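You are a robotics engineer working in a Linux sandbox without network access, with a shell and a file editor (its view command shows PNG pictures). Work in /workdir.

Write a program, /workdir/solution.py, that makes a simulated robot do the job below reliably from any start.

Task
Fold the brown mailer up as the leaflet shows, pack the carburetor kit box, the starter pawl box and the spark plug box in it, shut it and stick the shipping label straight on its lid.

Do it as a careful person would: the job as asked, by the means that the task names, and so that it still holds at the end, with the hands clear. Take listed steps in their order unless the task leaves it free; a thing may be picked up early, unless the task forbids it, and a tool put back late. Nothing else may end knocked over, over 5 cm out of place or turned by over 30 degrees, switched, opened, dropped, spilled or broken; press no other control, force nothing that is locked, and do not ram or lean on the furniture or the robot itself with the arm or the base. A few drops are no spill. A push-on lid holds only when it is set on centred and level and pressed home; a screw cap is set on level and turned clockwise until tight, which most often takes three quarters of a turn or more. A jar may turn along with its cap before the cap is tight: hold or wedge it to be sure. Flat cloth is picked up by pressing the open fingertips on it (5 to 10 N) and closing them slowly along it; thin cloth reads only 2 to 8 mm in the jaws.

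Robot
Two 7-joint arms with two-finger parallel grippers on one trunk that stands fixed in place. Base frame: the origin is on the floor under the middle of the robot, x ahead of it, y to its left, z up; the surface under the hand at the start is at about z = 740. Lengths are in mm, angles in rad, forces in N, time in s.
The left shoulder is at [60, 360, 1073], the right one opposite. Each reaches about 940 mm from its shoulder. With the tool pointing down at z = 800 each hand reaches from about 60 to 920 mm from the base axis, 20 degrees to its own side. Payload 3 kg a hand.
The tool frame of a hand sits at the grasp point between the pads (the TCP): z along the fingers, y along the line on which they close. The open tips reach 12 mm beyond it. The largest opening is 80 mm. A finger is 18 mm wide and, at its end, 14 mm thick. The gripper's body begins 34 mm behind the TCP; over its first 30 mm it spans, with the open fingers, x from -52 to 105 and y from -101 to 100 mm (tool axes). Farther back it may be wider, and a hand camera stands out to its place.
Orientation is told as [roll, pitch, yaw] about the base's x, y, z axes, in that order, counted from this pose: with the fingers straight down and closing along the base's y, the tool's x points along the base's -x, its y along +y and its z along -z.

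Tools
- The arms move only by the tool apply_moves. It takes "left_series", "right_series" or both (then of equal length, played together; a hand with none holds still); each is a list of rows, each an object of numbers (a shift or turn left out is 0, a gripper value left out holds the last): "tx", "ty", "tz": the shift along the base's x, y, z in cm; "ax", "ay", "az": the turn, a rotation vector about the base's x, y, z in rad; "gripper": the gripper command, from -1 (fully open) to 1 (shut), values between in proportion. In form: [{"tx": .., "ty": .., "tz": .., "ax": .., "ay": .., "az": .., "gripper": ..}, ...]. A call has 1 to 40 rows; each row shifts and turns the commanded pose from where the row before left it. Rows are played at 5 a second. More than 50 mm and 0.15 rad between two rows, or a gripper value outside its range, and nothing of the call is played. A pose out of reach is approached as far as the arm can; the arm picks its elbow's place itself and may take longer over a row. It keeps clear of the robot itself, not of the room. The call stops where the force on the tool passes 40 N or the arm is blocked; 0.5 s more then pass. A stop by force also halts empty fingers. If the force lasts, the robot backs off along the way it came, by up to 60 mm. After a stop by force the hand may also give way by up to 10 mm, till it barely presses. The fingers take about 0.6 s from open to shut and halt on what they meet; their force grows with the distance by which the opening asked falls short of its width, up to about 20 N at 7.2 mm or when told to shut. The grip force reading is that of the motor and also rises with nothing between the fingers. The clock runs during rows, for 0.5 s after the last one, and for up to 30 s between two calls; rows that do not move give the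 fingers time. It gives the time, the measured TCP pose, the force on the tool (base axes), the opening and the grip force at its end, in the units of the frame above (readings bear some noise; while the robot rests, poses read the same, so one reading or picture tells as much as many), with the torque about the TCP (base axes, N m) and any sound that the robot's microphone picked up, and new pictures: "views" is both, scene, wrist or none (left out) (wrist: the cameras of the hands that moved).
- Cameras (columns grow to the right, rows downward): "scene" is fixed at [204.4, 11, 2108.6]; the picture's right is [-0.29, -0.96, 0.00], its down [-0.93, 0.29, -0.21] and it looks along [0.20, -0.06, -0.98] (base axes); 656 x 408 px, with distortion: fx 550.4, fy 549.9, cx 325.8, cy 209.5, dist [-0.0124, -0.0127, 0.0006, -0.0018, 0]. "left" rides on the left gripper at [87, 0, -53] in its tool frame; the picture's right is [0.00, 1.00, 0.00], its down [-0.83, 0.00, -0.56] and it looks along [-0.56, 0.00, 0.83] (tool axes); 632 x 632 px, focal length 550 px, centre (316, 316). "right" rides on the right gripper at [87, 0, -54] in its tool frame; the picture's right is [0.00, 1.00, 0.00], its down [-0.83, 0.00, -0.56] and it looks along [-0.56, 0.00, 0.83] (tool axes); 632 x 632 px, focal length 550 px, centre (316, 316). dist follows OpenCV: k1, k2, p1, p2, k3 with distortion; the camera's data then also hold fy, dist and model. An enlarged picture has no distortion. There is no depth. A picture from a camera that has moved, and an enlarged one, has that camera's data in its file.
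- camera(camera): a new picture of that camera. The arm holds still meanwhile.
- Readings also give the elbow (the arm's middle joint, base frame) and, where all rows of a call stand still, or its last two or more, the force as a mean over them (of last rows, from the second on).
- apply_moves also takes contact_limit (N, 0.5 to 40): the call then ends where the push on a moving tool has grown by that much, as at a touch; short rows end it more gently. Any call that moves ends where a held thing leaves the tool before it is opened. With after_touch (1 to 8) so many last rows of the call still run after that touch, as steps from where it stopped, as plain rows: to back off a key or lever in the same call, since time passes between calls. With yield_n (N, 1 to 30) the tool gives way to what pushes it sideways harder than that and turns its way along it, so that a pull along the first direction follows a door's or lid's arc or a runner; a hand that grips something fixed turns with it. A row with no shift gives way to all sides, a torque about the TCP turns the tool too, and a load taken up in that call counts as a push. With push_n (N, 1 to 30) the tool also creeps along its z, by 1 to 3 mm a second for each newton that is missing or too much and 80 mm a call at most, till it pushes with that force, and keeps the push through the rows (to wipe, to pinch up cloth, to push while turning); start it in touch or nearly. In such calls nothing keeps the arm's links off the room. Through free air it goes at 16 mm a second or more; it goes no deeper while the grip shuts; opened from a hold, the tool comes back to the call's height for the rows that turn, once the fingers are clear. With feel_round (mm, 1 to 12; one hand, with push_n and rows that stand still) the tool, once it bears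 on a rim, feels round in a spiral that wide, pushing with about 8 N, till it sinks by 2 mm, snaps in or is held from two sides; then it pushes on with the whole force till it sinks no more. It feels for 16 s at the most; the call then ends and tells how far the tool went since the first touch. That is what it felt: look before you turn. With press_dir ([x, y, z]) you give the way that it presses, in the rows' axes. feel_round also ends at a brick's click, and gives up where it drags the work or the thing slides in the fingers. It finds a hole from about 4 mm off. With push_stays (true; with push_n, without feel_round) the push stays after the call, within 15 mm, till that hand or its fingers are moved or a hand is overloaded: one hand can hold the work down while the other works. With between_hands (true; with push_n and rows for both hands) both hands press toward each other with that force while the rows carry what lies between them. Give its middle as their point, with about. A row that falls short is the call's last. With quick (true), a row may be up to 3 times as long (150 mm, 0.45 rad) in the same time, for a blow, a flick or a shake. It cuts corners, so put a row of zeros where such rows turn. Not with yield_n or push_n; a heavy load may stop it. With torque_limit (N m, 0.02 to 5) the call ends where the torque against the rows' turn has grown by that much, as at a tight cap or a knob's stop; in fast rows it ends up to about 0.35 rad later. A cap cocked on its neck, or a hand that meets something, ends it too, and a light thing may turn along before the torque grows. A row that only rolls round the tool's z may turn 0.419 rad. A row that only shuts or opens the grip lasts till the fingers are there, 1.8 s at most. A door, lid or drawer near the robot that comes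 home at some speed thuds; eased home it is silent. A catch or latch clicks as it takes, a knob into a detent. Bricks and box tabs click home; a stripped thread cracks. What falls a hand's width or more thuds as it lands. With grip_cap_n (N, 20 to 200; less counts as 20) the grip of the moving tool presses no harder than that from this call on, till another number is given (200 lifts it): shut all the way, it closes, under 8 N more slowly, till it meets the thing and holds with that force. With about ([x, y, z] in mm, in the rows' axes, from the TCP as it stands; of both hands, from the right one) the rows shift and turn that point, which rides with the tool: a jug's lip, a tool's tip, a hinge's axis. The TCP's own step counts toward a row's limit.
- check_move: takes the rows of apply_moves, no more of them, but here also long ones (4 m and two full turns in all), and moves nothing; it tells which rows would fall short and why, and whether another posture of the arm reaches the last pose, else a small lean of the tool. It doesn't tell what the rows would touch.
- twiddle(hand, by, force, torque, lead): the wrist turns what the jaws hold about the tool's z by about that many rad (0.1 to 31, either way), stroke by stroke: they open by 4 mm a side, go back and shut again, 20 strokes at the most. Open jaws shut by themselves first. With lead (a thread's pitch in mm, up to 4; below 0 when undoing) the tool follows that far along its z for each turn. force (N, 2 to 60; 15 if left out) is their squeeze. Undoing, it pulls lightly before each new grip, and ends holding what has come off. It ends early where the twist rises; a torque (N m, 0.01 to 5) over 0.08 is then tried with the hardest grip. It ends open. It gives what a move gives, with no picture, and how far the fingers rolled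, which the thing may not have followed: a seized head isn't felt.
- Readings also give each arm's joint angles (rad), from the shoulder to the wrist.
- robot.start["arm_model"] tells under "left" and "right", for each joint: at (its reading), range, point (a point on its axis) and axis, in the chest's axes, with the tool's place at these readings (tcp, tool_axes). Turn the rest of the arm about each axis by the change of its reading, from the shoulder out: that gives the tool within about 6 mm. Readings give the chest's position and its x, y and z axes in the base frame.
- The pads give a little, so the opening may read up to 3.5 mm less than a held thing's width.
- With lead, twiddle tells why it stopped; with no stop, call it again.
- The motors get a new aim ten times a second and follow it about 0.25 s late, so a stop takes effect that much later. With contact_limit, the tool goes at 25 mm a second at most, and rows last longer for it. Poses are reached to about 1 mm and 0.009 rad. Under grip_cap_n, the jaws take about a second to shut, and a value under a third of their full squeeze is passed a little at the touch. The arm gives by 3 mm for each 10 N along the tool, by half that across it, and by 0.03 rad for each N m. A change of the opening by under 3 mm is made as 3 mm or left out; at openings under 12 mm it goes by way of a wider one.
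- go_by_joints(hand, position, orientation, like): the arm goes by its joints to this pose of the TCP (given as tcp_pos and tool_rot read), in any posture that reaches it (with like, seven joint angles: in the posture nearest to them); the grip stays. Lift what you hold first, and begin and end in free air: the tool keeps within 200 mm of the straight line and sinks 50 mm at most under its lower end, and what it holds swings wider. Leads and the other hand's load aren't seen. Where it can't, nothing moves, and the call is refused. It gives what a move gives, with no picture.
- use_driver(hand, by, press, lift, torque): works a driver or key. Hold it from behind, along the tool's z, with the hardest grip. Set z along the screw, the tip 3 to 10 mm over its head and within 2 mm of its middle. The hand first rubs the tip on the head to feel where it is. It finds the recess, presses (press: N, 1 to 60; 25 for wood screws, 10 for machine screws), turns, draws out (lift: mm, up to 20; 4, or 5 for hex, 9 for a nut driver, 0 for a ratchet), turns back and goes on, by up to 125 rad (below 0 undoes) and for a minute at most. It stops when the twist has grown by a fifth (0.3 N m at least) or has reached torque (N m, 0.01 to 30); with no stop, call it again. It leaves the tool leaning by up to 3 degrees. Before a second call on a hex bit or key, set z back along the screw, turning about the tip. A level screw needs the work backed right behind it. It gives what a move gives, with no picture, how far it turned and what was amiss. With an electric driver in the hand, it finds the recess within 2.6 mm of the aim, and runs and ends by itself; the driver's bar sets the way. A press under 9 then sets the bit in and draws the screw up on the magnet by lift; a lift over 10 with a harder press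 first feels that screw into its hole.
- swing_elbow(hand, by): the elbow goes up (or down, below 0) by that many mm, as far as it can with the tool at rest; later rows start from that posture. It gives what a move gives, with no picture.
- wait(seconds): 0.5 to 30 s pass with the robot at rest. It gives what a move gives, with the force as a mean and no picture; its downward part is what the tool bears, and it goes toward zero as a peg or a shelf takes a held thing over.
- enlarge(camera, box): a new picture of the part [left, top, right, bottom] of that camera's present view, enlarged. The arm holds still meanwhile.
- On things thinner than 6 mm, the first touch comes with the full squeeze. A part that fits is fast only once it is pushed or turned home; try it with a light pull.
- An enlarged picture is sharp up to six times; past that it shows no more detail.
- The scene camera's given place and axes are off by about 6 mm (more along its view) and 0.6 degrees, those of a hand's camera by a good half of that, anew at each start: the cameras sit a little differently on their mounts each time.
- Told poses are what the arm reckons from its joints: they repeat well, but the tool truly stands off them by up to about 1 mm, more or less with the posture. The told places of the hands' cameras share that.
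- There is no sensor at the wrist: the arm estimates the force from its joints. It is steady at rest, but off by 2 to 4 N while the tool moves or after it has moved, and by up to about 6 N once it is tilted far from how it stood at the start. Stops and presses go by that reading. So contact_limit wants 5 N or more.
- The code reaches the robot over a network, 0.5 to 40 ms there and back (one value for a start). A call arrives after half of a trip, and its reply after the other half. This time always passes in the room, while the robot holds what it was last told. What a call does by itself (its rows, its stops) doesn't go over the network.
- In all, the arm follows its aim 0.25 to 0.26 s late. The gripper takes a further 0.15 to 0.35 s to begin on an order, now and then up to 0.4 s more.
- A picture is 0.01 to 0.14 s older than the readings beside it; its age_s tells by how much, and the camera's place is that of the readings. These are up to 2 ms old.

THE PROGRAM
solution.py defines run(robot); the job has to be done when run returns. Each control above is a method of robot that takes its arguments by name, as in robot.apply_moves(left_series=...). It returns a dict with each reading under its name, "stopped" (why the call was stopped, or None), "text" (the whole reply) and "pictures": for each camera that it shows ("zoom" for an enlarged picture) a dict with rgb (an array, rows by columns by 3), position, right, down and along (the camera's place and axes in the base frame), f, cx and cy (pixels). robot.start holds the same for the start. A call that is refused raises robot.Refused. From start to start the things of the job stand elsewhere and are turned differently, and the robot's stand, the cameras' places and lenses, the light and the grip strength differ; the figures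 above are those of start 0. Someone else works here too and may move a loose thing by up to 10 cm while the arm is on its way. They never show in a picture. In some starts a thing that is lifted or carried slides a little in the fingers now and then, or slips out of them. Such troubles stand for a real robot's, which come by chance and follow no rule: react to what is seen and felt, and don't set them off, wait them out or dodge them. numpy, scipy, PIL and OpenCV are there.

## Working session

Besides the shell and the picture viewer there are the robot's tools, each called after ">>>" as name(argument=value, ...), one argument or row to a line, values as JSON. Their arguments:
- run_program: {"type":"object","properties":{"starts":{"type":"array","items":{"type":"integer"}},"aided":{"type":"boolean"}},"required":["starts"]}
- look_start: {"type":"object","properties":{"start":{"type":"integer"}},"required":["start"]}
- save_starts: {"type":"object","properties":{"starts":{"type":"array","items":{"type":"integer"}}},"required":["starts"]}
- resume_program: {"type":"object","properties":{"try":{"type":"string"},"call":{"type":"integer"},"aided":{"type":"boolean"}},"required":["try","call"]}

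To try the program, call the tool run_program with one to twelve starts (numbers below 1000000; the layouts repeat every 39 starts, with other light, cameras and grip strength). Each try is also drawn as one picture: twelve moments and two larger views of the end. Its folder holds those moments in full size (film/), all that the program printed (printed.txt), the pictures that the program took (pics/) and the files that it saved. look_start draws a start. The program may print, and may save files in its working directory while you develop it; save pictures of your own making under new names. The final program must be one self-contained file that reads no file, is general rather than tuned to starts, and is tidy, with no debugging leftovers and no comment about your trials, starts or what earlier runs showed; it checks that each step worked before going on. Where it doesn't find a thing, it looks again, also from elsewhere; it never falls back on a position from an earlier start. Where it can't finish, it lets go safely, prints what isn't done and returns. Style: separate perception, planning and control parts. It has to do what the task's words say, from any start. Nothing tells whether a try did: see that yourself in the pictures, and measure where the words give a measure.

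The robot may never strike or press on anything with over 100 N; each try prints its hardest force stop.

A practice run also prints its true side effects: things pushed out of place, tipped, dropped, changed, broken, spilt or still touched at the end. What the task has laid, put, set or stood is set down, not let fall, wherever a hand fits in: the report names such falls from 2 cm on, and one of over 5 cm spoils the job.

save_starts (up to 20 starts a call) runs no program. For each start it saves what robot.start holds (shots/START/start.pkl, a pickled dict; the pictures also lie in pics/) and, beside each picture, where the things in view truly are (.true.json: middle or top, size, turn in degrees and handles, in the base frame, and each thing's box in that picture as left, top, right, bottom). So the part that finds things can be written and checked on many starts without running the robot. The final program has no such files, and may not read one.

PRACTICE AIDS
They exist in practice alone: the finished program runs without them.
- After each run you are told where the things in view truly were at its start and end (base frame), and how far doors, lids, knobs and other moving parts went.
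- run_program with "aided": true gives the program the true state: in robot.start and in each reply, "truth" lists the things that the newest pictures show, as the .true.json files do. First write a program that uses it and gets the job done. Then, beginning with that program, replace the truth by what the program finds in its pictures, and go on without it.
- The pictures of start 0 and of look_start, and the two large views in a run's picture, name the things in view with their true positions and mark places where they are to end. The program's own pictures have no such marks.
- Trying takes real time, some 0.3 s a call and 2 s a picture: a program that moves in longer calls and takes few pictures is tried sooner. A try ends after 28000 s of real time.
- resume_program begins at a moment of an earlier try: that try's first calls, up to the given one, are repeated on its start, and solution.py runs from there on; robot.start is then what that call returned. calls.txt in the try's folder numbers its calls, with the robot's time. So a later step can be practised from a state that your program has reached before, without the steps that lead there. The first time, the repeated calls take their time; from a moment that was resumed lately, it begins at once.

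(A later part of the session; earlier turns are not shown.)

```bash
cd /workdir; cat src/22_track.py; cat src/28_eyes.py
```

```text
def panel_sides():
    """Every panel as eight half planes: their outward normals and their offsets."""
    corners = np.array([np.resize(panel.outline, (9, 2)) for panel in PANELS.values()])
    normals = np.diff(corners, axis=1)[..., ::-1] * (1, -1)
    normals *= np.sign((normals * (corners[:, :8] - corners.mean(1, keepdims=True))).sum(2, keepdims=True))
    normals /= np.linalg.norm(normals, axis=2, keepdims=True)
    return normals, (normals * corners[:, :8]).sum(2)


SIDE_NORMALS, SIDE_OFFSETS = panel_sides()


def panel_gaps(points):
    """For each panel, how far points in its plane lie outside it; negative inside."""
    return (points[..., :2] @ SIDE_NORMALS.transpose(0, 2, 1) - SIDE_OFFSETS[:, None]).max(2)


def outline_samples():
    """Points along the outline of every panel: the panel's index, the point, and the outward normal."""
    samples = []
    for index, panel in enumerate(PANELS.values()):
        for start, end, normal in zip(panel.outline, np.roll(panel.outline, -1, 0), SIDE_NORMALS[index]):
            count = int(np.linalg.norm(end - start) / 8)
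            samples += [(index, (*start + (end - start) * (k + 0.5) / count, 0), (*normal, 0)) for k in range(count)]
    return [np.array(column) for column in zip(*samples)]


EDGE_PANEL, EDGE_POINT, EDGE_OUTWARD = outline_samples()


class Edges:
    """The outline samples of a mailer in the base frame."""

    def __init__(self, mailer):
        self.turns, self.shifts = map(np.array, zip(*mailer.placements().values()))
        turns = self.turns[EDGE_PANEL]
        self.points = (turns @ EDGE_POINT[..., None])[..., 0] + self.shifts[EDGE_PANEL]
        self.outward, self.normals = (turns @ EDGE_OUTWARD[..., None])[..., 0], turns[..., 2]

    def _in_panels(self, points):
        return (points - self.shifts[:, None]) @ self.turns

    def seen_from(self, eye):
        """Which samples are neither hidden by a panel nor on a crease that is still flat."""
        eye, points, beyond = map(self._in_panels, (eye[None], self.points, self.points + 2.5 * self.outward))
        behind = points[..., 2] * np.sign(eye[..., 2]) < -2
        crossing = eye + (points - eye) * eye[..., 2:] / (eye[..., 2:] - points[..., 2:] + 1e-9)
        flat = (abs(beyond[..., 2]) < 1.1) & (panel_gaps(beyond) < 0)
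        return ~np.any(behind & (panel_gaps(crossing) < 2) | flat, 0)


def draw_mailer(view, polygons, shrink):
    mask = np.zeros(view.clear[::shrink, ::shrink].shape, np.float32)
    for polygon in polygons:
        if view.depth(polygon).min() > 10:
            cv2.fillConvexPoly(mask, np.round(view.project(polygon) * 16 / shrink).astype(np.int32), 1, shift=4)
    return mask


class Matches(NamedTuple):
    """Outline samples, where a view shows their edges, and how clearly."""

    index: np.ndarray
    face: np.ndarray
    pixel: np.ndarray
    across: np.ndarray
    strength: np.ndarray

    def misses(self, view, edges):
        points = edges.points[self.index] + edges.normals[self.index] * self.face[:, None]
        return ((view.project(points) - self.pixel) * self.across).sum(1)


def match_edges(view, mailer, reach):
    """Look for the mailer's edges within `reach` mm of where they are expected."""
    edges = Edges(mailer)
    pixels = view.project(edges.points)
    scale = view.focal[0] / np.maximum(view.depth(edges.points), 1)[:, None]
    along = view.project(edges.points + np.cross(edges.outward, edges.normals)) - pixels
    across = along[:, ::-1] * (1, -1) / (np.linalg.norm(along, axis=1, keepdims=True) + 1e-9) * scale
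    sides = view.sample(draw_mailer(view, mailer.polygons().values(), 2),
                        (pixels[:, None] + across[:, None] * [[-4], [4]]) / 2)
    outward = sides[:, 0] - sides[:, 1]
    outer = abs(outward) > 0.9
    across *= np.where(outward < 0, -1, 1)[:, None]
    face = CARD / 2 * np.sign(np.where(outer, ((view.project(edges.points + edges.normals) - pixels) * across).sum(1),
                                       ((view.position - edges.points) * edges.normals).sum(1)))
    pixels = view.project(edges.points + edges.normals * face[:, None])

    offsets = np.arange(-reach - 2, reach + 2.1, 0.5)
    lines = pixels[:, None] + across[:, None] * offsets[:, None]
    in_sight = (edges.seen_from(view.position) & (view.sample(view.clear, lines).min(1) > 0.9)
                & (scale[:, 0] > 0.6) & (scale[:, 0] < 12) & (np.linalg.norm(along, axis=1) > 0.3 * scale[:, 0]))
    tone, card = (np.mean([view.sample(image, lines + along[:, None] * shift) for shift in (-3, -1, 1, 3)], 0)
                  for image in (view.tone, view.card))
    step = np.linalg.norm(cv2.filter2D(tone, -1, vec(1, 1, 1, 0, -1, -1, -1)[None] / 3), axis=2)
    drop = cv2.filter2D(card, -1, vec(1, 1, 1, 1, 0, -1, -1, -1, -1)[None] / 4)
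    strength = np.sqrt(step / P['step']) + outer[:, None] * drop * P['drop']
    best = 4 + np.argmax((strength * (1 - P['near'] * (offsets / reach) ** 2))[:, 4:-4], 1)
    before, peak, after = (strength[np.arange(len(best)), best + shift] for shift in (-1, 0, 1))
    offset = offsets[best] + np.clip(0.25 * (after - before) / np.maximum(2 * peak - before - after, 1e-3), -0.5, 0.5)
    index = np.flatnonzero(in_sight)
    return Matches(index, face[index], (pixels + across * offset[:, None])[index], (across / scale ** 2)[index],
                   (np.clip(2 * peak - 1, 0, 1) * np.where(outer, 1, P['inner']))[index])


P = dict(step=0.25, drop=1.5, near=0.4, inner=0.5, w=0.15, tol=0.4)
CAMERA_SPREAD = {"scene": vec(6, 6, 9, 0.6, 0.6, 0.6),
                 "left": vec(3.5, 3.5, 3.5, 0.4, 0.4, 0.4),
                 "right": vec(3.5, 3.5, 3.5, 0.4, 0.4, 0.4)}


def fit_outline(views, mailer, spread, camera_errors=None, reaches=(9, 5, 3)):
    """Move the mailer, and the creases named in `spread`, till its edges lie on the pictures.

    With `camera_errors` given, the errors of those cameras are fitted too, in place.
    Returns the mailer and the share of the expected edges that was found.
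    """
    creases, cameras = list(spread), list(camera_errors or ())
    sigma = np.concatenate([(8, 8, 4), list(spread.values()), *(CAMERA_SPREAD[name] for name in cameras)])
    prior = np.concatenate([mailer[:3], [mailer.folds[name] for name in creases], np.zeros(6 * len(cameras))])

    def unpack(values):
        for name, error in zip(cameras, values[3 + len(creases):].reshape(-1, 6)):
            camera_errors[name] = error
        for view in views:
            if view.camera in cameras:
                view.correct(camera_errors[view.camera])
        return Mailer(*values[:3], mailer.folds).folded(dict(zip(creases, values[3:])))

    def misses(values):
        edges = Edges(unpack(values))
        return np.concatenate([found.misses(view, edges) for view, found in zip(views, matches)])

    values = prior.copy()
    for reach in reaches:
        matches = [match_edges(view, unpack(values), reach) for view in views]
        strength, miss = np.concatenate([found.strength for found in matches]), misses(values)
        jacobian = np.array([(misses(values + step) - miss) / 0.01 for step in np.diag(sigma * 0.01)]).T
        change = np.zeros(len(values))
        for tolerance in (reach, reach / 2, reach * P['tol'], reach * P['tol']):
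            weight = P['w'] * strength / (1 + ((miss + jacobian @ change) / tolerance) ** 2) ** 2
            change = np.linalg.solve((jacobian.T * weight) @ jacobian + np.eye(len(values)),
                                     (prior - values) / sigma - (jacobian.T * weight) @ miss)
        values = values + change * sigma
    return unpack(values), np.sum((abs(misses(values)) < 2) & (strength > 0.25)) / max(len(miss), 30)


def track_mailer(views, expected, worked):
    spread = {name: 12 if name in worked else 3 for name, angle in expected.folds.items() if name in worked or abs(angle) > 5}
    mailer, found = fit_outline(views, expected, spread)
    return mailer


class Eyes:
    """Takes pictures, and knows each camera's colour cast and mounting error."""

    def __init__(self, arms):
        self.arms = arms
        self.errors = {camera: np.zeros(6) for camera in CAMERA_SPREAD}
        self.tones = {}
        self.overview = None

    def _view(self, camera, picture):
        mount = np.eye(3) if camera == "scene" else self.arms.pose(camera).axes
        view = View(camera, picture, mount, robot_spheres(self.arms))
        if camera not in self.tones:
            self.tones[camera] = table_tone(view).astype(np.float32)
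        view.tone -= self.tones[camera]
        view.correct(self.errors[camera])
        return view

    def take(self, camera):
        view = self._view(camera, self.arms.call("camera", camera=camera)["pictures"][camera])
        if camera == "scene":
            self.overview = view
        return view

    def close_up(self, points, margin=50):
        """The part of the scene camera's view around some points, enlarged."""
        pixels = self.overview.project(np.concatenate([points + margin * way for way in (X, -X, Y, -Y)]))
        size = np.array(self.overview.clear.shape[::-1])
        low = np.clip(pixels.min(0), 0, size - 40)
        box = [int(edge) for edge in (*low, *np.clip(pixels.max(0), low + 40, size))]
        return self._view("scene", self.arms.call("enlarge", camera="scene", box=box)["pictures"]["zoom"])

    def around(self, mailer):
        return [self.close_up(mailer.corners), self.take("left"), self.take("right")]

    def calibrate(self, views, blank):
        """Fit the cameras' errors to views of the flat blank; returns the blank, or None."""
        errors = dict(self.errors)
        blank, found = fit_outline(views, blank, {}, errors, (25, 12, 6, 3, 3))
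        if found < 0.7:
            return None
        self.errors = errors
        return blank
```

```bash
cd /workdir; ls -la /tmp/dry.txt; ps aux | grep dry2 | head; cat src/10_geometry.py
```

```text
-rw-r--r-- 1 agent agent 0 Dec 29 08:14 /tmp/dry.txt
agent     7448  0.0  0.0   4320  2672 ?        S    08:19   0:00 grep dry2
"""Fold a roll-end mailer, pack three boxes in it, shut it and stick a label on its lid.

The file has five parts: geometry, perception, planning, control and the job itself.
Lengths are in mm, forces in N and angles in degrees (joint angles in rad).
"""
import functools
import itertools
import re
from typing import NamedTuple

import cv2
import numpy as np
from scipy.optimize import least_squares
from scipy.spatial.transform import Rotation


class Failed(Exception):
    """A step did not come out as it should."""


# ======================================================================================
# Geometry
# ======================================================================================

X, Y, Z = np.eye(3)
TABLE = 740.0                            # height of the table top
HANDS = ("left", "right")
SIDE = {"right": 1, "left": -1}
OTHER = {"left": "right", "right": "left"}
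TIP = 12.2                               # the fingertips lie this far beyond the TCP
FINGER = 13.3                            # thickness of a fingertip along the closing line
FINGERS_DOWN = np.diag([-1.0, 1.0, -1.0])


def vec(*values):
    return np.array(values, float)


def sin(angle):
    return np.sin(np.radians(angle))


def cos(angle):
    return np.cos(np.radians(angle))


def bearing(x, y):
    return np.degrees(np.arctan2(y, x))


def wrap(angle, middle=0.0, period=360.0):
    """The equivalent of an angle that lies nearest to `middle`."""
    return (angle - middle + period / 2) % period - period / 2 + middle


def unit(vector):
    return np.asarray(vector, float) / np.linalg.norm(vector)


def rotation(axis, angle):
    x, y, z = unit(axis)
    cross = np.array([[0, -z, y], [z, 0, -x], [-y, x, 0]])
    return np.eye(3) + sin(angle) * cross + (1 - cos(angle)) * cross @ cross


def tilt_matrix(lean):
    """The turn that tips an upright thing by |lean| degrees toward the direction of `lean`."""
    return Rotation.from_rotvec(np.radians(vec(-lean[1], lean[0], 0))).as_matrix()


def rectangle(left, right, near, far):
    return np.array([(left, near), (right, near), (right, far), (left, far)], float)


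class Pose(NamedTuple):
    """A hand: its TCP, its turn about the vertical, its lean and its opening."""

    p: np.ndarray
    yaw: float
    lean: np.ndarray
    width: float

    @classmethod
    def from_axes(cls, hand, p, axes, width):
        up = -axes[:, 2]
        level = np.hypot(*up[:2])
        lean = up[:2] / max(level, 1e-9) * bearing(up[2], level)
        upright = tilt_matrix(lean).T @ axes @ FINGERS_DOWN
        return cls(np.array(p, float), wrap(bearing(*upright[:2, 0]), 90 * SIDE[hand]), lean, width)

    @property
    def axes(self):
        return tilt_matrix(self.lean) @ rotation(Z, self.yaw) @ FINGERS_DOWN

    def __add__(self, shift):
        return self._replace(p=self.p + shift)

    def grip(self, width):
        return self._replace(width=width)

    def drawn_back(self, distance):
        return self + -distance * self.axes[:, 2]

    def toward(self, goal, share):
        return Pose(self.p + (goal.p - self.p) * share, self.yaw + (goal.yaw - self.yaw) * share,
                    self.lean + (goal.lean - self.lean) * share, goal.width)


class Frame:
    """Level axes of a thing: u to its right, v to its back, z up.

    The frame `of` the left hand mirrors u, so that one plan serves both hands.
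    """

    def __init__(self, origin, yaw, side=1, height=TABLE):
        self.origin = vec(origin[0], origin[1], height)
        self.yaw, self.side = yaw, side
        self.axes = rotation(Z, yaw) * vec(side, 1, 1)

    def of(self, hand):
        return Frame(self.origin, self.yaw, SIDE[hand], self.origin[2])

    @property
    def hand(self):
        return "right" if self.side > 0 else "left"

    def moved(self, u, v=0.0):
        return Frame(self.point(u, v), self.yaw, self.side, self.origin[2])

    def point(self, u, v, z=0.0):
        return self.origin + self.way(u, v, z)

    def way(self, u, v, z=0.0):
        return self.axes @ vec(u, v, z)

    def local(self, points):
        return (points - self.origin) @ self.axes

    def outline(self, corners):
        return np.asarray(corners, float) @ self.axes[:2, :2].T + self.origin[:2]

    def pose(self, u, v, z, turn=0, lean=(0, 0), width=0, at=(0, 0, TIP)):
        """The pose that has the tool's point `at` at (u, v, z).

        The camera is before the fingers (-v) at turn 0, outside them at 90 and behind them at 180.
        """
        pose = Pose(self.point(u, v, z), self.yaw + 90 + self.side * turn, self.way(*lean)[:2], width)
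        return pose + -pose.axes @ (vec(*at) * vec(1, self.side, 1))

    def aimed(self, place, along, closing, width, at=(0, 0, TIP)):
        """The pose that has `at` at `place`, with given ways of the fingers and the closing line."""
        z = unit(self.way(*along))
        y = self.way(*closing) * self.side
        y = unit(y - z * (y @ z))
        axes = np.c_[np.cross(y, z), y, z]
        p = self.point(*place) - axes @ (vec(*at) * vec(1, self.side, 1))
        return Pose.from_axes(self.hand, p, axes, width)


class Panel(NamedTuple):
    """A stiff part of the flat blank, hinged to its parent."""

    parent: str
    pivot: tuple
    axis: tuple
    outline: np.ndarray


CARD = 2.8                               # thickness of the board
WALL_CREASE = 61.7                       # the front and back creases, from the middle
SIDE_CREASE = 99.0
EAR_CREASE = 95.3
WING_CREASE = 87.5
WALL = 64.8                              # height of the walls, crease to crease
LID = 119.0
FLAP = 58.5
RIM = 67.0                               # height of the folded box


def blank_panels():
    flap = [(82.3, 245.5), (82.3, 284), (76.4, 298), (62.3, 304)]
    panels = {
        "base": Panel("", (0, 0), (1, 0), rectangle(-99, 99, -61.7, 61.7)),
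        "front wall": Panel("base", (0, -61.7), (-1, 0), rectangle(-95.3, 95.3, -126.3, -61.7)),
        "back wall": Panel("base", (0, 61.7), (1, 0), rectangle(-95.3, 95.3, 61.7, 126.5)),
        "lid": Panel("back wall", (0, 126.5), (1, 0), rectangle(-87.5, 87.5, 126.5, 245.5)),
        "tuck flap": Panel("lid", (0, 245.5), (1, 0), np.r_[flap, np.array(flap[::-1]) * (-1, 1)]),
    }
    ear = np.array([(95.3, 64.5), (152, 64.5), (152, 108), (128, 122), (95.3, 124)])
    wing = [(87.5, 129.5), (101, 133), (115, 142), (127, 155), (142.3, 180), (142.3, 219), (87.5, 239)]
    inner = [(170.5, -58.5), (232.3, -55.7), (235, -44), (235, 44), (232.3, 55.7), (170.5, 58.5)]
    for hand, side in SIDE.items():
        for name, parent, crease, outline in (
                ("front ear", "front wall", 95.3, ear * (1, -1)),
                ("back ear", "back wall", 95.3, ear),
                ("outer wall", "base", 99, rectangle(99, 164, -62.8, 62.8)),
                ("wall top", f"{hand} outer wall", 164, rectangle(164, 170.5, -60, 60)),
                ("inner wall", f"{hand} wall top", 170.5, inner),
                ("lid wing", "lid", 87.5, wing)):
            panels[f"{hand} {name}"] = Panel(parent, (side * crease, 0), (0, -side),
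                                             np.array(outline) * (side, 1))
    return panels


PANELS = blank_panels()
CREASES = tuple(PANELS)[1:]


class Mailer(NamedTuple):
    """Where the mailer is and how far each crease is folded."""

    x: float
    y: float
    yaw: float
    folds: dict

    @classmethod
    def flat(cls, x, y, yaw):
        return cls(x, y, yaw, dict.fromkeys(CREASES, 0.0))

    @property
    def frame(self):
        return Frame((self.x, self.y), self.yaw)

    def folded(self, folds):
        return self._replace(folds={**self.folds, **folds})

    def placements(self):
        """For each panel, the turn and shift that take it from the flat blank to the base frame."""
        placed = {"base": (rotation(Z, self.yaw), vec(self.x, self.y, TABLE + CARD / 2))}
        for name in CREASES:
            panel = PANELS[name]
            turn, shift = placed[panel.parent]
            folded = turn @ rotation((*panel.axis, 0), self.folds[name])
            placed[name] = (folded, shift + (turn - folded)[:, :2] @ panel.pivot)
        return placed

    def polygons(self):
        return {name: PANELS[name].outline @ turn[:, :2].T + shift
                for name, (turn, shift) in self.placements().items()}

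    @property
    def corners(self):
        return np.concatenate(list(self.polygons().values()))

    @property
    def outline(self):
        return cv2.convexHull(self.corners[:, :2].astype(np.float32))[:, 0]


BOX_SIZES = {"carburetor kit box": (75, 50, 17),
             "starter pawl box": (60, 42, 17),
             "spark plug box": (88, 24, 22)}


class Box(NamedTuple):
    """A small box: its middle, the way of its length, its size as it lies, and what it lies on."""

    x: float
    y: float
    yaw: float
    size: tuple
    floor: float = TABLE

    @property
    def outline(self):
        length, width = self.size[0] / 2, self.size[1] / 2
        return Frame((self.x, self.y), self.yaw).outline(rectangle(-length, length, -width, width))

    @property
    def corners(self):
        return np.array([(*corner, self.floor + z) for corner in self.outline for z in (0, self.size[2])])


LABEL = rectangle(-38, 38, -50, 50)      # in the label's own frame
FEEDER = rectangle(-60, 60, -28, 92)
FEEDER_TOP = 815.0


class Kinematics:
    """One arm's joints, from the model that the robot gives."""

    def __init__(self, model, hand, chest):
        self.side = SIDE[hand]
        self.zero = np.array(model["at"])
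        self.low, self.high = np.array(model["range"]).T
        self.low[1] = 0                  # the shoulder is kept on one side of its singular posture
        self.points = np.array(model["point"]) + chest
        self.joint_axes = [unit(axis) for axis in model["axis"]]
        self.tcp = np.array(model["tcp"]) + chest
        self.tool_axes = Rotation.from_matrix(np.array(model["tool_axes"]).T).as_matrix()

    def forward(self, joints):
        """The TCP, the tool's axes, and a point and the axis of each joint."""
        turn, shift, points, axes = np.eye(3), np.zeros(3), [], []
        for point, axis, angle in zip(self.points, self.joint_axes, np.degrees(joints - self.zero)):
            points.append(turn @ point + shift)
            axes.append(turn @ axis)
            turn = turn @ rotation(axis, angle)
            shift = points[-1] - turn @ point
        return turn @ self.tcp + shift, turn @ self.tool_axes, np.array(points), np.array(axes)

    def swivel(self, joints):
        """How far the elbow is swung outward from straight up."""
        points = self.forward(joints)[2]
        line, elbow = unit(points[4] - points[0]), points[3] - points[0]
        up = unit(Z - line * line[2])
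        return bearing(elbow @ up, elbow @ np.cross(line, up) * self.side)

    def room(self, joints):
        """The least distance of a joint from its limits, the elbow's bend aside."""
        return np.delete(np.minimum(joints - self.low, self.high - joints), 3).min()

    def ease(self, joints, pose):
        """The room of these joint angles, less what they miss the pose by."""
        return (min(self.room(joints), 1.5 * (self.high[3] - joints[3]))
                - 20 * np.linalg.norm(self._linearised(joints, pose)[1]))

    def _linearised(self, joints, pose):
        tcp, tool, points, axes = self.forward(joints)
        error = np.r_[(pose.p - tcp) / 300, Rotation.from_matrix(pose.axes @ tool.T).as_rotvec()]
        return np.r_[np.cross(axes, tcp - points).T / 300, axes.T], error

    def reach(self, joints, pose, rounds=4):
        """The joint angles near the given ones that put the tool at the pose."""
        for _ in range(rounds):
            jacobian, error = self._linearised(joints, pose)
            change = jacobian.T @ np.linalg.solve(jacobian @ jacobian.T + 1e-3 * np.eye(6), error)
            joints = joints + change / max(1, abs(change).max() / 0.4)
        return joints

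    def posture(self, pose, swivel):
        """Joint angles for a pose, with the elbow as near to `swivel` as the joints' ranges allow."""
        azimuth = np.arctan2(360 + pose.p[1] * self.side, pose.p[0] - 60)
        guess = vec(azimuth - 1, 0.75, 0.9, 2.4, -1.2, 0.65, azimuth + 0.8 - np.radians(pose.yaw * self.side))
        joints = self.reach(guess, pose, 14)
        for _ in range(40):
            free = np.linalg.svd(self._linearised(joints, pose)[0])[2][-1]
            now = self.swivel(joints)
            step = np.clip((swivel - now) / (self.swivel(joints + free * 0.01) - now) * 0.01, -0.08, 0.08)
            if self.room(joints + step * free) < 0.25:
                if self.room(joints) >= 0.25:
                    break
                step = np.sign(self.room(joints + free * 0.01) - self.room(joints)) * (
                    0.08 if self.room(joints) < 0.15 else 0.03)
            joints = self.reach(joints + step * free, pose, 1)
            if abs(step) < 0.005:
                break
        return self.reach(joints, pose, 2)

    def route(self, start, goal, poses):
        """Few (pose, joint angles) stops between which joint motion stays close to the poses.

        None if the arm would have to flip over on the way.
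        """
        if len(poses) == 2:
            return [(poses[1], goal)] if abs(goal - start).max() < 0.85 else None
        postures = np.linspace(start, goal, len(poses))
        passed = np.array([self.forward(joints)[0] for joints in postures])
        gaps = np.linalg.norm(passed[:, None] - [pose.p for pose in poses], axis=2)
        strays = np.maximum(gaps.min(0), gaps.min(1))[1:-1]
        if strays.max() < 14:
            return [(poses[-1], goal)]
        stop = 1 + np.argmax(strays)
        middle = self.reach(postures[stop], poses[stop], 10)
        first, second = self.route(start, middle, poses[:stop + 1]), self.route(middle, goal, poses[stop:])
        return first and second and first + second


def slack(hand, pose):
    """How much farther the arm could stretch at this pose."""
    along = pose.axes[:, 2]
    flange = pose.p - 207 * along - vec(60, -360 * SIDE[hand], 1073)
    axial = flange @ along
    return 719 - np.hypot(axial, np.linalg.norm(flange - axial * along) - 88)
```

```bash
cd /workdir; cat src/20_perception.py src/25_things.py src/40_control.py
```

```text
# ======================================================================================
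# Perception
# ======================================================================================

CARD_WARMTH = 0.44                       # log(red / blue) of the card, over that of the grey table


def robot_spheres(arms):
    """Spheres (x, y, z, radius) that cover both arms."""
    spheres = []
    for hand in HANDS:
        pose = arms.pose(hand)
        tool = [(0, side * (pose.width / 2 + out), z, radius) for side in (-1, 1)
                for out, z, radius in ((7, 6, 14), (7, -8, 15), (12, -24, 19))]
        tool += [(0, y, z, 29) for y in range(-88, 89, 22) for z in (-52, -85)]
        tool += [(x, 0, -70, 28) for x in (-36, 45, 90)] + [(0, 0, z, 54) for z in range(-135, -270, -40)]
        spheres += [(*pose.p + pose.axes @ sphere[:3], sphere[3]) for sphere in tool]
        joints = arms.kinematics[hand].forward(arms.joints(hand))[2]
        links = [joints[0] - 330 * Z, joints[0], joints[3], joints[4], pose.drawn_back(215).p]
        for start, end in zip(links, links[1:]):
            spheres += [(*point, 95) for point in np.linspace(start, end, 7)]
    return np.array(spheres)


class View:
    """A picture with its camera. `mount` holds the axes in which the camera's error is constant."""

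    def __init__(self, camera, picture, mount, spheres):
        self.camera, self.mount = camera, mount
        self.told = (np.array(picture["position"]),
                     np.array([picture["right"], picture["down"], picture["along"]]))
        self.position, self.axes = self.told
        self.focal = vec(picture["f"], picture.get("fy", picture["f"]))
        self.centre = vec(picture["cx"], picture["cy"]) - 0.5
        self.distortion = picture.get("dist")
        self.tone = np.log(cv2.GaussianBlur(picture["rgb"].astype(np.float32), (0, 0), 0.7) + 4)
        self.clear = np.ones(self.tone.shape[:2], np.float32)
        depths = self.depth(spheres[:, :3])
        for pixel, depth, radius in zip(self.project(spheres[:, :3]), depths, spheres[:, 3]):
            if depth > 1.2 * radius and abs(pixel).max() < 4000:
                size = radius * self.focal[0] / np.sqrt(depth ** 2 - radius ** 2)
                cv2.circle(self.clear, tuple(map(int, pixel)), int(size), 0, -1)

    def correct(self, error):
        """Shift the camera by error[:3] and turn it by error[3:]."""
        turn = Rotation.from_rotvec(self.mount @ np.radians(error[3:])).as_matrix()
        self.position, self.axes = self.told[0] + self.mount @ error[:3], self.told[1] @ turn.T

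    def depth(self, points):
        return (points - self.position) @ self.axes[2]

    def project(self, points):
        local = (points - self.position) @ self.axes.T
        plane = local[..., :2] / np.maximum(local[..., 2:], 1)
        if self.distortion is not None:
            k1, k2, p1, p2, k3 = self.distortion
            square = np.minimum((plane ** 2).sum(-1, keepdims=True), 2)
            plane = (plane * (1 + square * (k1 + square * (k2 + square * k3)))
                     + 2 * plane * (plane @ (p2, p1))[..., None] + square * (p2, p1))
        return self.centre + self.focal * plane

    def ground(self, pixels, height):
        """Where the rays through the pixels meet a level plane."""
        rays = np.insert((pixels - self.centre) / self.focal, 2, 1, -1) @ self.axes
        return self.position + rays * (height - self.position[2]) / np.minimum(rays[..., 2:], -1e-3)

    @staticmethod
    def sample(image, pixels):
        return cv2.remap(image, pixels.astype(np.float32), None, cv2.INTER_LINEAR)

    def from_above(self, image, xs, ys, height=TABLE):
        """The image as a map of a level plane; rows go along x and columns along y."""
        return self.sample(image, self.project(np.stack(np.broadcast_arrays(xs[:, None], ys, height), -1)))

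    def card(self):
        """1 where the picture has the card's colour; 0 for grey things and for stronger colours."""
        warmth = (self.tone[..., 0] - self.tone[..., 2]) / CARD_WARMTH
        return np.clip(np.minimum(warmth, 2 * (2.4 - warmth)), 0, 1)


def table_tone(view):
    """The log colour of the table in this view: the least warm of the large bright areas."""
    xs, ys = np.arange(330, 800, 5.0), np.arange(-540, 540, 5.0)
    tones = view.from_above(view.tone, xs, ys)[view.from_above(view.clear, xs, ys) > 0.9]
    tones = tones[tones[:, 1] > 4.4]
    if len(tones) < 100:
        return vec(5.15, 5.1, 5.03)
    warmth = tones[:, 0] - tones[:, 2]
    return np.median(tones[abs(warmth - np.percentile(warmth, 10)) < 0.15], 0)


def best_match(evidence, template, xs, ys, yaws):
    """The (x, y, yaw, score) at which weighted polygons lie best on a map of evidence."""
    cell = xs[1] - xs[0]
    half = int(max(np.linalg.norm(outline, axis=1).max() for outline, _ in template) / cell) + 1
    padded = cv2.copyMakeBorder(evidence, half, half, half, half, cv2.BORDER_CONSTANT, value=0)
    matches = []
    for yaw in yaws:
        kernel = np.zeros((2 * half + 1, 2 * half + 1), np.float32)
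        for outline, weight in template:
            corners = Frame((0, 0), yaw).outline(outline)[:, ::-1] / cell + half
            cv2.fillConvexPoly(kernel, np.round(corners * 16).astype(np.int32), weight, shift=4)
        _, score, _, (column, row) = cv2.minMaxLoc(cv2.matchTemplate(padded, kernel, cv2.TM_CCORR))
        matches.append((xs[row], ys[column], yaw, score / abs(kernel).sum()))
    return max(matches, key=lambda match: match[3])


def merged_map(views, images, xs, ys, height=TABLE):
    """The mean from above of one image per view, over the views in which each spot is in sight."""
    total = sum(view.from_above(image * view.clear, xs, ys, height) for view, image in zip(views, images))
    return total / np.maximum(sum(view.from_above(view.clear, xs, ys, height) for view in views), 1)


def find_blank(views):
    """The flat blank, wherever it lies, to within a few mm; None if it is not in sight."""
    xs, ys = np.arange(100, 1000, 5.0), np.arange(-560, 560, 5.0)
    evidence = merged_map(views, [2 * view.card - 1 for view in views], xs, ys)
    centre = vec(0, 60)
    template = [((panel.outline - centre) * 1.1, -0.5) for panel in PANELS.values()]
    template += [(panel.outline - centre, 1) for panel in PANELS.values()]
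    yaw = best_match(evidence, template, xs, ys, range(-180, 180, 8))[2]
    x, y, yaw, score = best_match(evidence, template, xs, ys, range(yaw - 6, yaw + 7, 2))
    return Mailer.flat(*Frame((x, y), yaw).point(*-centre)[:2], yaw) if score > 0.35 else None


def find_table_edge(views):
    """The x of the table's front edge: the farthest straight step that the cameras agree on."""
    xs, ys = np.arange(205, 520, 2.0), np.arange(-560, 560, 4.0)
    lengths = {}
    for view in views:
        usable = view.from_above(view.clear * (view.card < 0.5), xs, ys) > 0.9
        tone = view.from_above(view.tone, xs, ys)
        steps = np.clip(tone[3:] - tone[:-3], -0.08, 0.08) * (usable[3:] & usable[:-3])[..., None]
        strength = np.maximum(np.linalg.norm(cv2.blur(steps, (15, 1)), axis=2) - 0.03, 0).sum(1)
        lengths.setdefault(view.camera, []).append(cv2.dilate(strength[:, None], np.ones((3, 1)))[:, 0])
    support = np.sum([np.sqrt(np.max(found, 0)) for found in lengths.values()], 0)
    last = np.flatnonzero(support > 0.7 * support.max())[-1]
    first = max(last - 6, 0)
    return float(xs[first + np.argmax(support[first:last + 1])] + 4)




def box_pixels(view, name):
    """Where the picture has the colour of the named box."""
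    red, green, blue = np.moveaxis(view.tone, -1, 0)
    match = {"carburetor kit box": (red - green < -0.2) & (green - blue < -0.28) & (blue > -1.5),
             "starter pawl box": (red - green > 0.4) & (red - 2 * green + blue > 0.3) & (red > -1.5),
             "spark plug box": (green - blue > 0.55) & (2 * green - red - blue > 0.42) & (red > -1.2)}[name]
    return cv2.morphologyEx(match.astype(np.uint8), cv2.MORPH_CLOSE, np.ones((3, 3)))


def fit_box(view, contour, name, floor):
    """The box whose outline best fits a contour, on whichever face it lies, and the misfit in mm."""
    compass = np.array([(cos(angle), sin(angle)) for angle in range(0, 360, 12)]).T
    extents = (contour @ compass).max(0) + 0.5
    (x, y), sides, yaw = cv2.minAreaRect(view.ground(contour, floor + 12)[:, :2].astype(np.float32))
    scale = view.focal[0] / view.depth(vec(x, y, floor))
    length, width, height = BOX_SIZES[name]
    fits = []
    for size, unlikely in (((length, width, height), 0), ((length, height, width), 0.7),
                           ((width, height, length), 0.7)):
        fit = least_squares(
            lambda place: ((view.project(Box(*place, size, floor).corners) @ compass).max(0) - extents) / scale,
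            (x, y, yaw + 90 * (sides[1] > sides[0])), loss="soft_l1", max_nfev=12)
        fits.append((Box(*fit.x, size, floor), abs(fit.fun).mean() + unlikely))
    return min(fits, key=lambda fit: fit[1])


def find_box(views, name, edge, floor=TABLE, tolerance=1.5):
    """The named box from the view that shows it best; None if no view shows it well."""
    sightings = []
    for view in views:
        for contour in cv2.findContours(box_pixels(view, name), cv2.RETR_EXTERNAL, cv2.CHAIN_APPROX_SIMPLE)[0]:
            contour = cv2.convexHull(contour)[:, 0].astype(float)
            on_table = view.ground(contour, floor + 12)[:, :2].astype(np.float32)
            x, y = on_table.mean(0)
            if 700 < cv2.contourArea(on_table) < 9000 and edge < x < edge + 620 and abs(y) < 600:
                box, misfit = fit_box(view, contour, name, floor)
                pixel = view.depth(box.corners[0]) / view.focal[0]
                hidden = view.sample(view.clear, view.project(box.corners)[None]).min() < 0.9
                if misfit < tolerance + pixel and not (hidden and box.size != BOX_SIZES[name]):
                    sightings.append((misfit + pixel / 2 + 2 * hidden, box))
    return min(sightings, key=lambda sighting: sighting[0])[1] if sightings else None


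def box_in_mailer(views, name, mailer):
    """Whether a view shows the box's colour within the mailer's walls."""
    for view in views:
        rows, columns = np.nonzero(box_pixels(view, name) * view.clear)
        u, v, _ = mailer.frame.local(view.ground(np.c_[columns, rows], TABLE + 20)).T
        pixel = view.depth(mailer.frame.origin) / view.focal[0]
        if np.sum((abs(u) < 90) & (abs(v) < 58)) * pixel ** 2 > 400:
            return True
    return False


def label_rim(inset):
    """A template that is 1 just inside the label's edge and -1 just outside."""
    return [(LABEL + np.sign(LABEL) * grow, weight) for grow, weight in ((inset, -1), (0, 1), (-inset, 0))]


def refine_label(views, images, guess, reach, turn):
    """The label near a guess, in images where it is lighter than what is around it; or None."""
    frame, score = guess, 0
    for cell, span, yaws in ((2.0, reach, np.arange(-turn, turn + 1, 3)), (0.7, 4, np.arange(-2.5, 2.6, 0.5))):
        xs, ys = (np.arange(middle - span - 72, middle + span + 72, cell) for middle in frame.origin[:2])
        evidence = merged_map(views, images, xs, ys, guess.origin[2])
        x, y, yaw, score = best_match(evidence, label_rim(2 * cell + 1.5), xs, ys, frame.yaw + yaws)
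        frame = Frame((x, y), yaw, height=guess.origin[2])
    return frame if score > 0.2 else None


def lightness(view):
    return np.clip(view.tone[..., 1] / 0.4, -1.5, 1.5)


def find_label(views):
    """The label on its dark feeder; its frame's v points from the free end to the feeder."""
    xs, ys = np.arange(280, 1000, 4.0), np.arange(-680, 100, 4.0)
    images = [lightness(view) for view in views]
    evidence = merged_map(views, images, xs, ys, FEEDER_TOP)
    x, y, yaw, score = best_match(evidence, [(FEEDER, -1), (LABEL, 1)], xs, ys, range(-180, 180, 8))
    if score < 0.55:
        return None
    return refine_label(views, images, Frame((x, y), yaw, height=FEEDER_TOP), 15, 15)


# ======================================================================================
# Control
# ======================================================================================

DOWNWARD = {"press_dir": [0, 0, -1]}


class Blocked(Failed):
    """A hand has run into something."""


class Arms:
    """Moves the hands through poses and keeps the newest readings."""

    def __init__(self, robot):
        self.robot = robot
        self.readings = dict(robot.start)
        chest = vec(*robot.start["chest position"])
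        self.kinematics = {hand: Kinematics(robot.start["arm_model"][hand], hand, chest) for hand in HANDS}
        self.aim = {hand: self.pose(hand) for hand in HANDS}
        self.trail = []                  # the rows played since a hand was last in free air

    def call(self, control, **arguments):
        reply = getattr(self.robot, control)(**arguments)
        self.readings.update(reply)
        return reply

    def pose(self, hand):
        axes = Rotation.from_euler("xyz", self.readings[f"{hand}_tool_rot"]).as_matrix() @ FINGERS_DOWN
        return Pose.from_axes(hand, self.readings[f"{hand}_tcp_pos"], axes, self.width(hand))

    def width(self, hand):
        return self.readings[f"{hand}_grip_width"]

    def force(self, hand):
        return vec(*self.readings[f"{hand}_wrist_force"])

    def joints(self, hand):
        return vec(*self.readings[f"{hand}_joint angles"])

    def wait(self, seconds):
        self.call("wait", seconds=seconds)

    def resume_from_measured(self, hand):
        self.aim[hand] = self.pose(hand).grip(self.aim[hand].width)

    def _rows(self, paths, step, turn):
        """The poses of each hand, row by row, beginning with the present ones."""
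        rows = {hand: [self.aim[hand]] for hand in paths}
        for index in range(max(map(len, paths.values()))):
            legs = {hand: (rows[hand][-1], path[min(index, len(path) - 1)]) for hand, path in paths.items()}
            count = max(1, *(int(np.ceil(share - 1e-6)) for start, end in legs.values() for share in (
                np.linalg.norm(end.p - start.p) / step,
                np.linalg.norm([end.yaw - start.yaw, *(end.lean - start.lean)]) / turn)))
            for hand, (start, end) in legs.items():
                rows[hand] += [start.toward(end, (row + 1) / count) for row in range(count)]
        return rows

    @staticmethod
    def _series(poses):
        return [dict(zip(("tx", "ty", "tz", "ax", "ay", "az", "gripper"), map(float, (
            *(end.p - start.p) / 10, *Rotation.from_matrix(end.axes @ start.axes.T).as_rotvec(),
            np.clip(1 - end.width / 40, -1, 1))))) for start, end in zip(poses, poses[1:])]

    def move(self, paths, step=40, turn=8, carrying=False, **options):
        """Play a list of poses for each given hand; returns whether `contact_limit` ended it early."""
        rows = self._rows(paths, step, turn)
        while min(map(len, rows.values())) > 1:
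            played = {hand: poses[:41] for hand, poses in rows.items()}
            reply = self.call("apply_moves", **{f"{hand}_series": self._series(poses)
                                                for hand, poses in played.items()}, **options)
            stop, short = reply["stopped"] or "", "out of reach" in reply["text"]
            row = re.search(r"row (\d+)", stop)
            done = int(row[1]) if row else 40
            self.trail = [] if "push_n" in options else [
                *self.trail, {hand: poses[:done] for hand, poses in played.items()}]
            for hand, poses in played.items():
                self.aim[hand] = poses[min(done, len(poses) - 1)]
                if stop or short or "push_n" in options:
                    self.resume_from_measured(hand)
            if "left the tool" in stop:
                if carrying:
                    raise Failed("the fingers have lost their hold")
                rows = self._rows({hand: poses[done:] for hand, poses in rows.items()}, step, turn)
            elif stop and "contact_limit" in options:
                return True
            elif stop or short and any(np.linalg.norm(self.aim[hand].p - played[hand][-1].p) > 12 for hand in rows):
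                raise Blocked(stop or "a pose is out of reach")
            else:
                rows = {hand: poses[40:] for hand, poses in rows.items()}
        return False

    def forget_trail(self):
        self.trail = []

    def retrace(self):
        """Go back the way the hands came."""
        for rows in self.trail[::-1]:
            self.move({hand: poses[::-1] for hand, poses in rows.items()})

    def go(self, hand, *poses, **options):
        return self.move({hand: poses}, **options)

    def grip(self, hand, width, rows=4, **options):
        return self.go(hand, *[self.aim[hand].grip(width)] * rows, **options)

    def lift(self, hand, height):
        self.go(hand, self.aim[hand] + 12 * Z, self.aim[hand] + height * Z, step=30)
        self.resume_from_measured(hand)
        self.forget_trail()

    def bear(self, hand, force, *poses, **options):
        """Press straight down along the poses, or where the hand is."""
        self.go(hand, *poses or [self.aim[hand]] * 8, push_n=force, **DOWNWARD, **options)

    def hold_down(self, hand, force, rows=12):
        """Press straight down from close above, and keep pressing while the other hand works."""
        self.bear(hand, force, *[self.aim[hand]] * rows, push_stays=True)
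        self.bear(hand, force, *[self.aim[hand] + self.force(hand) * vec(0.35, 0.35, 0)] * 4, push_stays=True)
        if self.force(hand)[2] < force / 2:
            raise Failed(f"the {hand} hand finds nothing to press on")

    def _by_joints(self, hand, pose, joints):
        angles = Rotation.from_matrix(pose.axes @ FINGERS_DOWN).as_euler("xyz")
        try:
            reply = self.call("go_by_joints", hand=hand, position=pose.p.tolist(),
                              orientation=angles.tolist(), like=joints.tolist())
        except self.robot.Refused:
            return False
        self.aim[hand], self.trail = pose.grip(self.aim[hand].width), []
        if reply["stopped"]:
            self.resume_from_measured(hand)
            raise Failed(reply["stopped"])
        return True

    def unfold(self, hand, pose, swivel=45):
        """Go from any posture to a pose high in free air, with the elbow out."""
        joints = self.kinematics[hand].posture(pose, swivel)
        for share in (0.5, 1.0):
            if self._by_joints(hand, pose, joints):
                break
            self.go(hand, self.aim[hand].toward(pose, share))
        else:
            self._by_joints(hand, pose, joints)

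    def travel(self, hand, *path, swivel=45, ready_for=None):
        """Go through free air along the poses, into a posture that suits the last one or `ready_for`."""
        if abs(path[-1].width - self.aim[hand].width) > 0.5:
            self.grip(hand, path[-1].width, 1)
        poses = [self.aim[hand]]
        for end in path:
            start = poses[-1]
            count = int(max(6, np.linalg.norm(end.p - start.p) / 15, abs(end.yaw - start.yaw) / 6))
            poses += [start.toward(end, (index + 1) / count) for index in range(count)]
        arm = self.kinematics[hand]
        goal = arm.reach(arm.posture(ready_for or path[-1], swivel), path[-1])
        stops = arm.route(self.joints(hand), goal, poses)
        if stops is None:
            high = path[-1] + 90 * Z
            self.go(hand, *path[:-1], high, step=25, turn=6)
            stops = [(high, arm.reach(goal, high)), (path[-1], goal)]
        for pose, joints in stops:
            if not self._by_joints(hand, pose, joints):
                self.go(hand, pose.grip(self.aim[hand].width))
```

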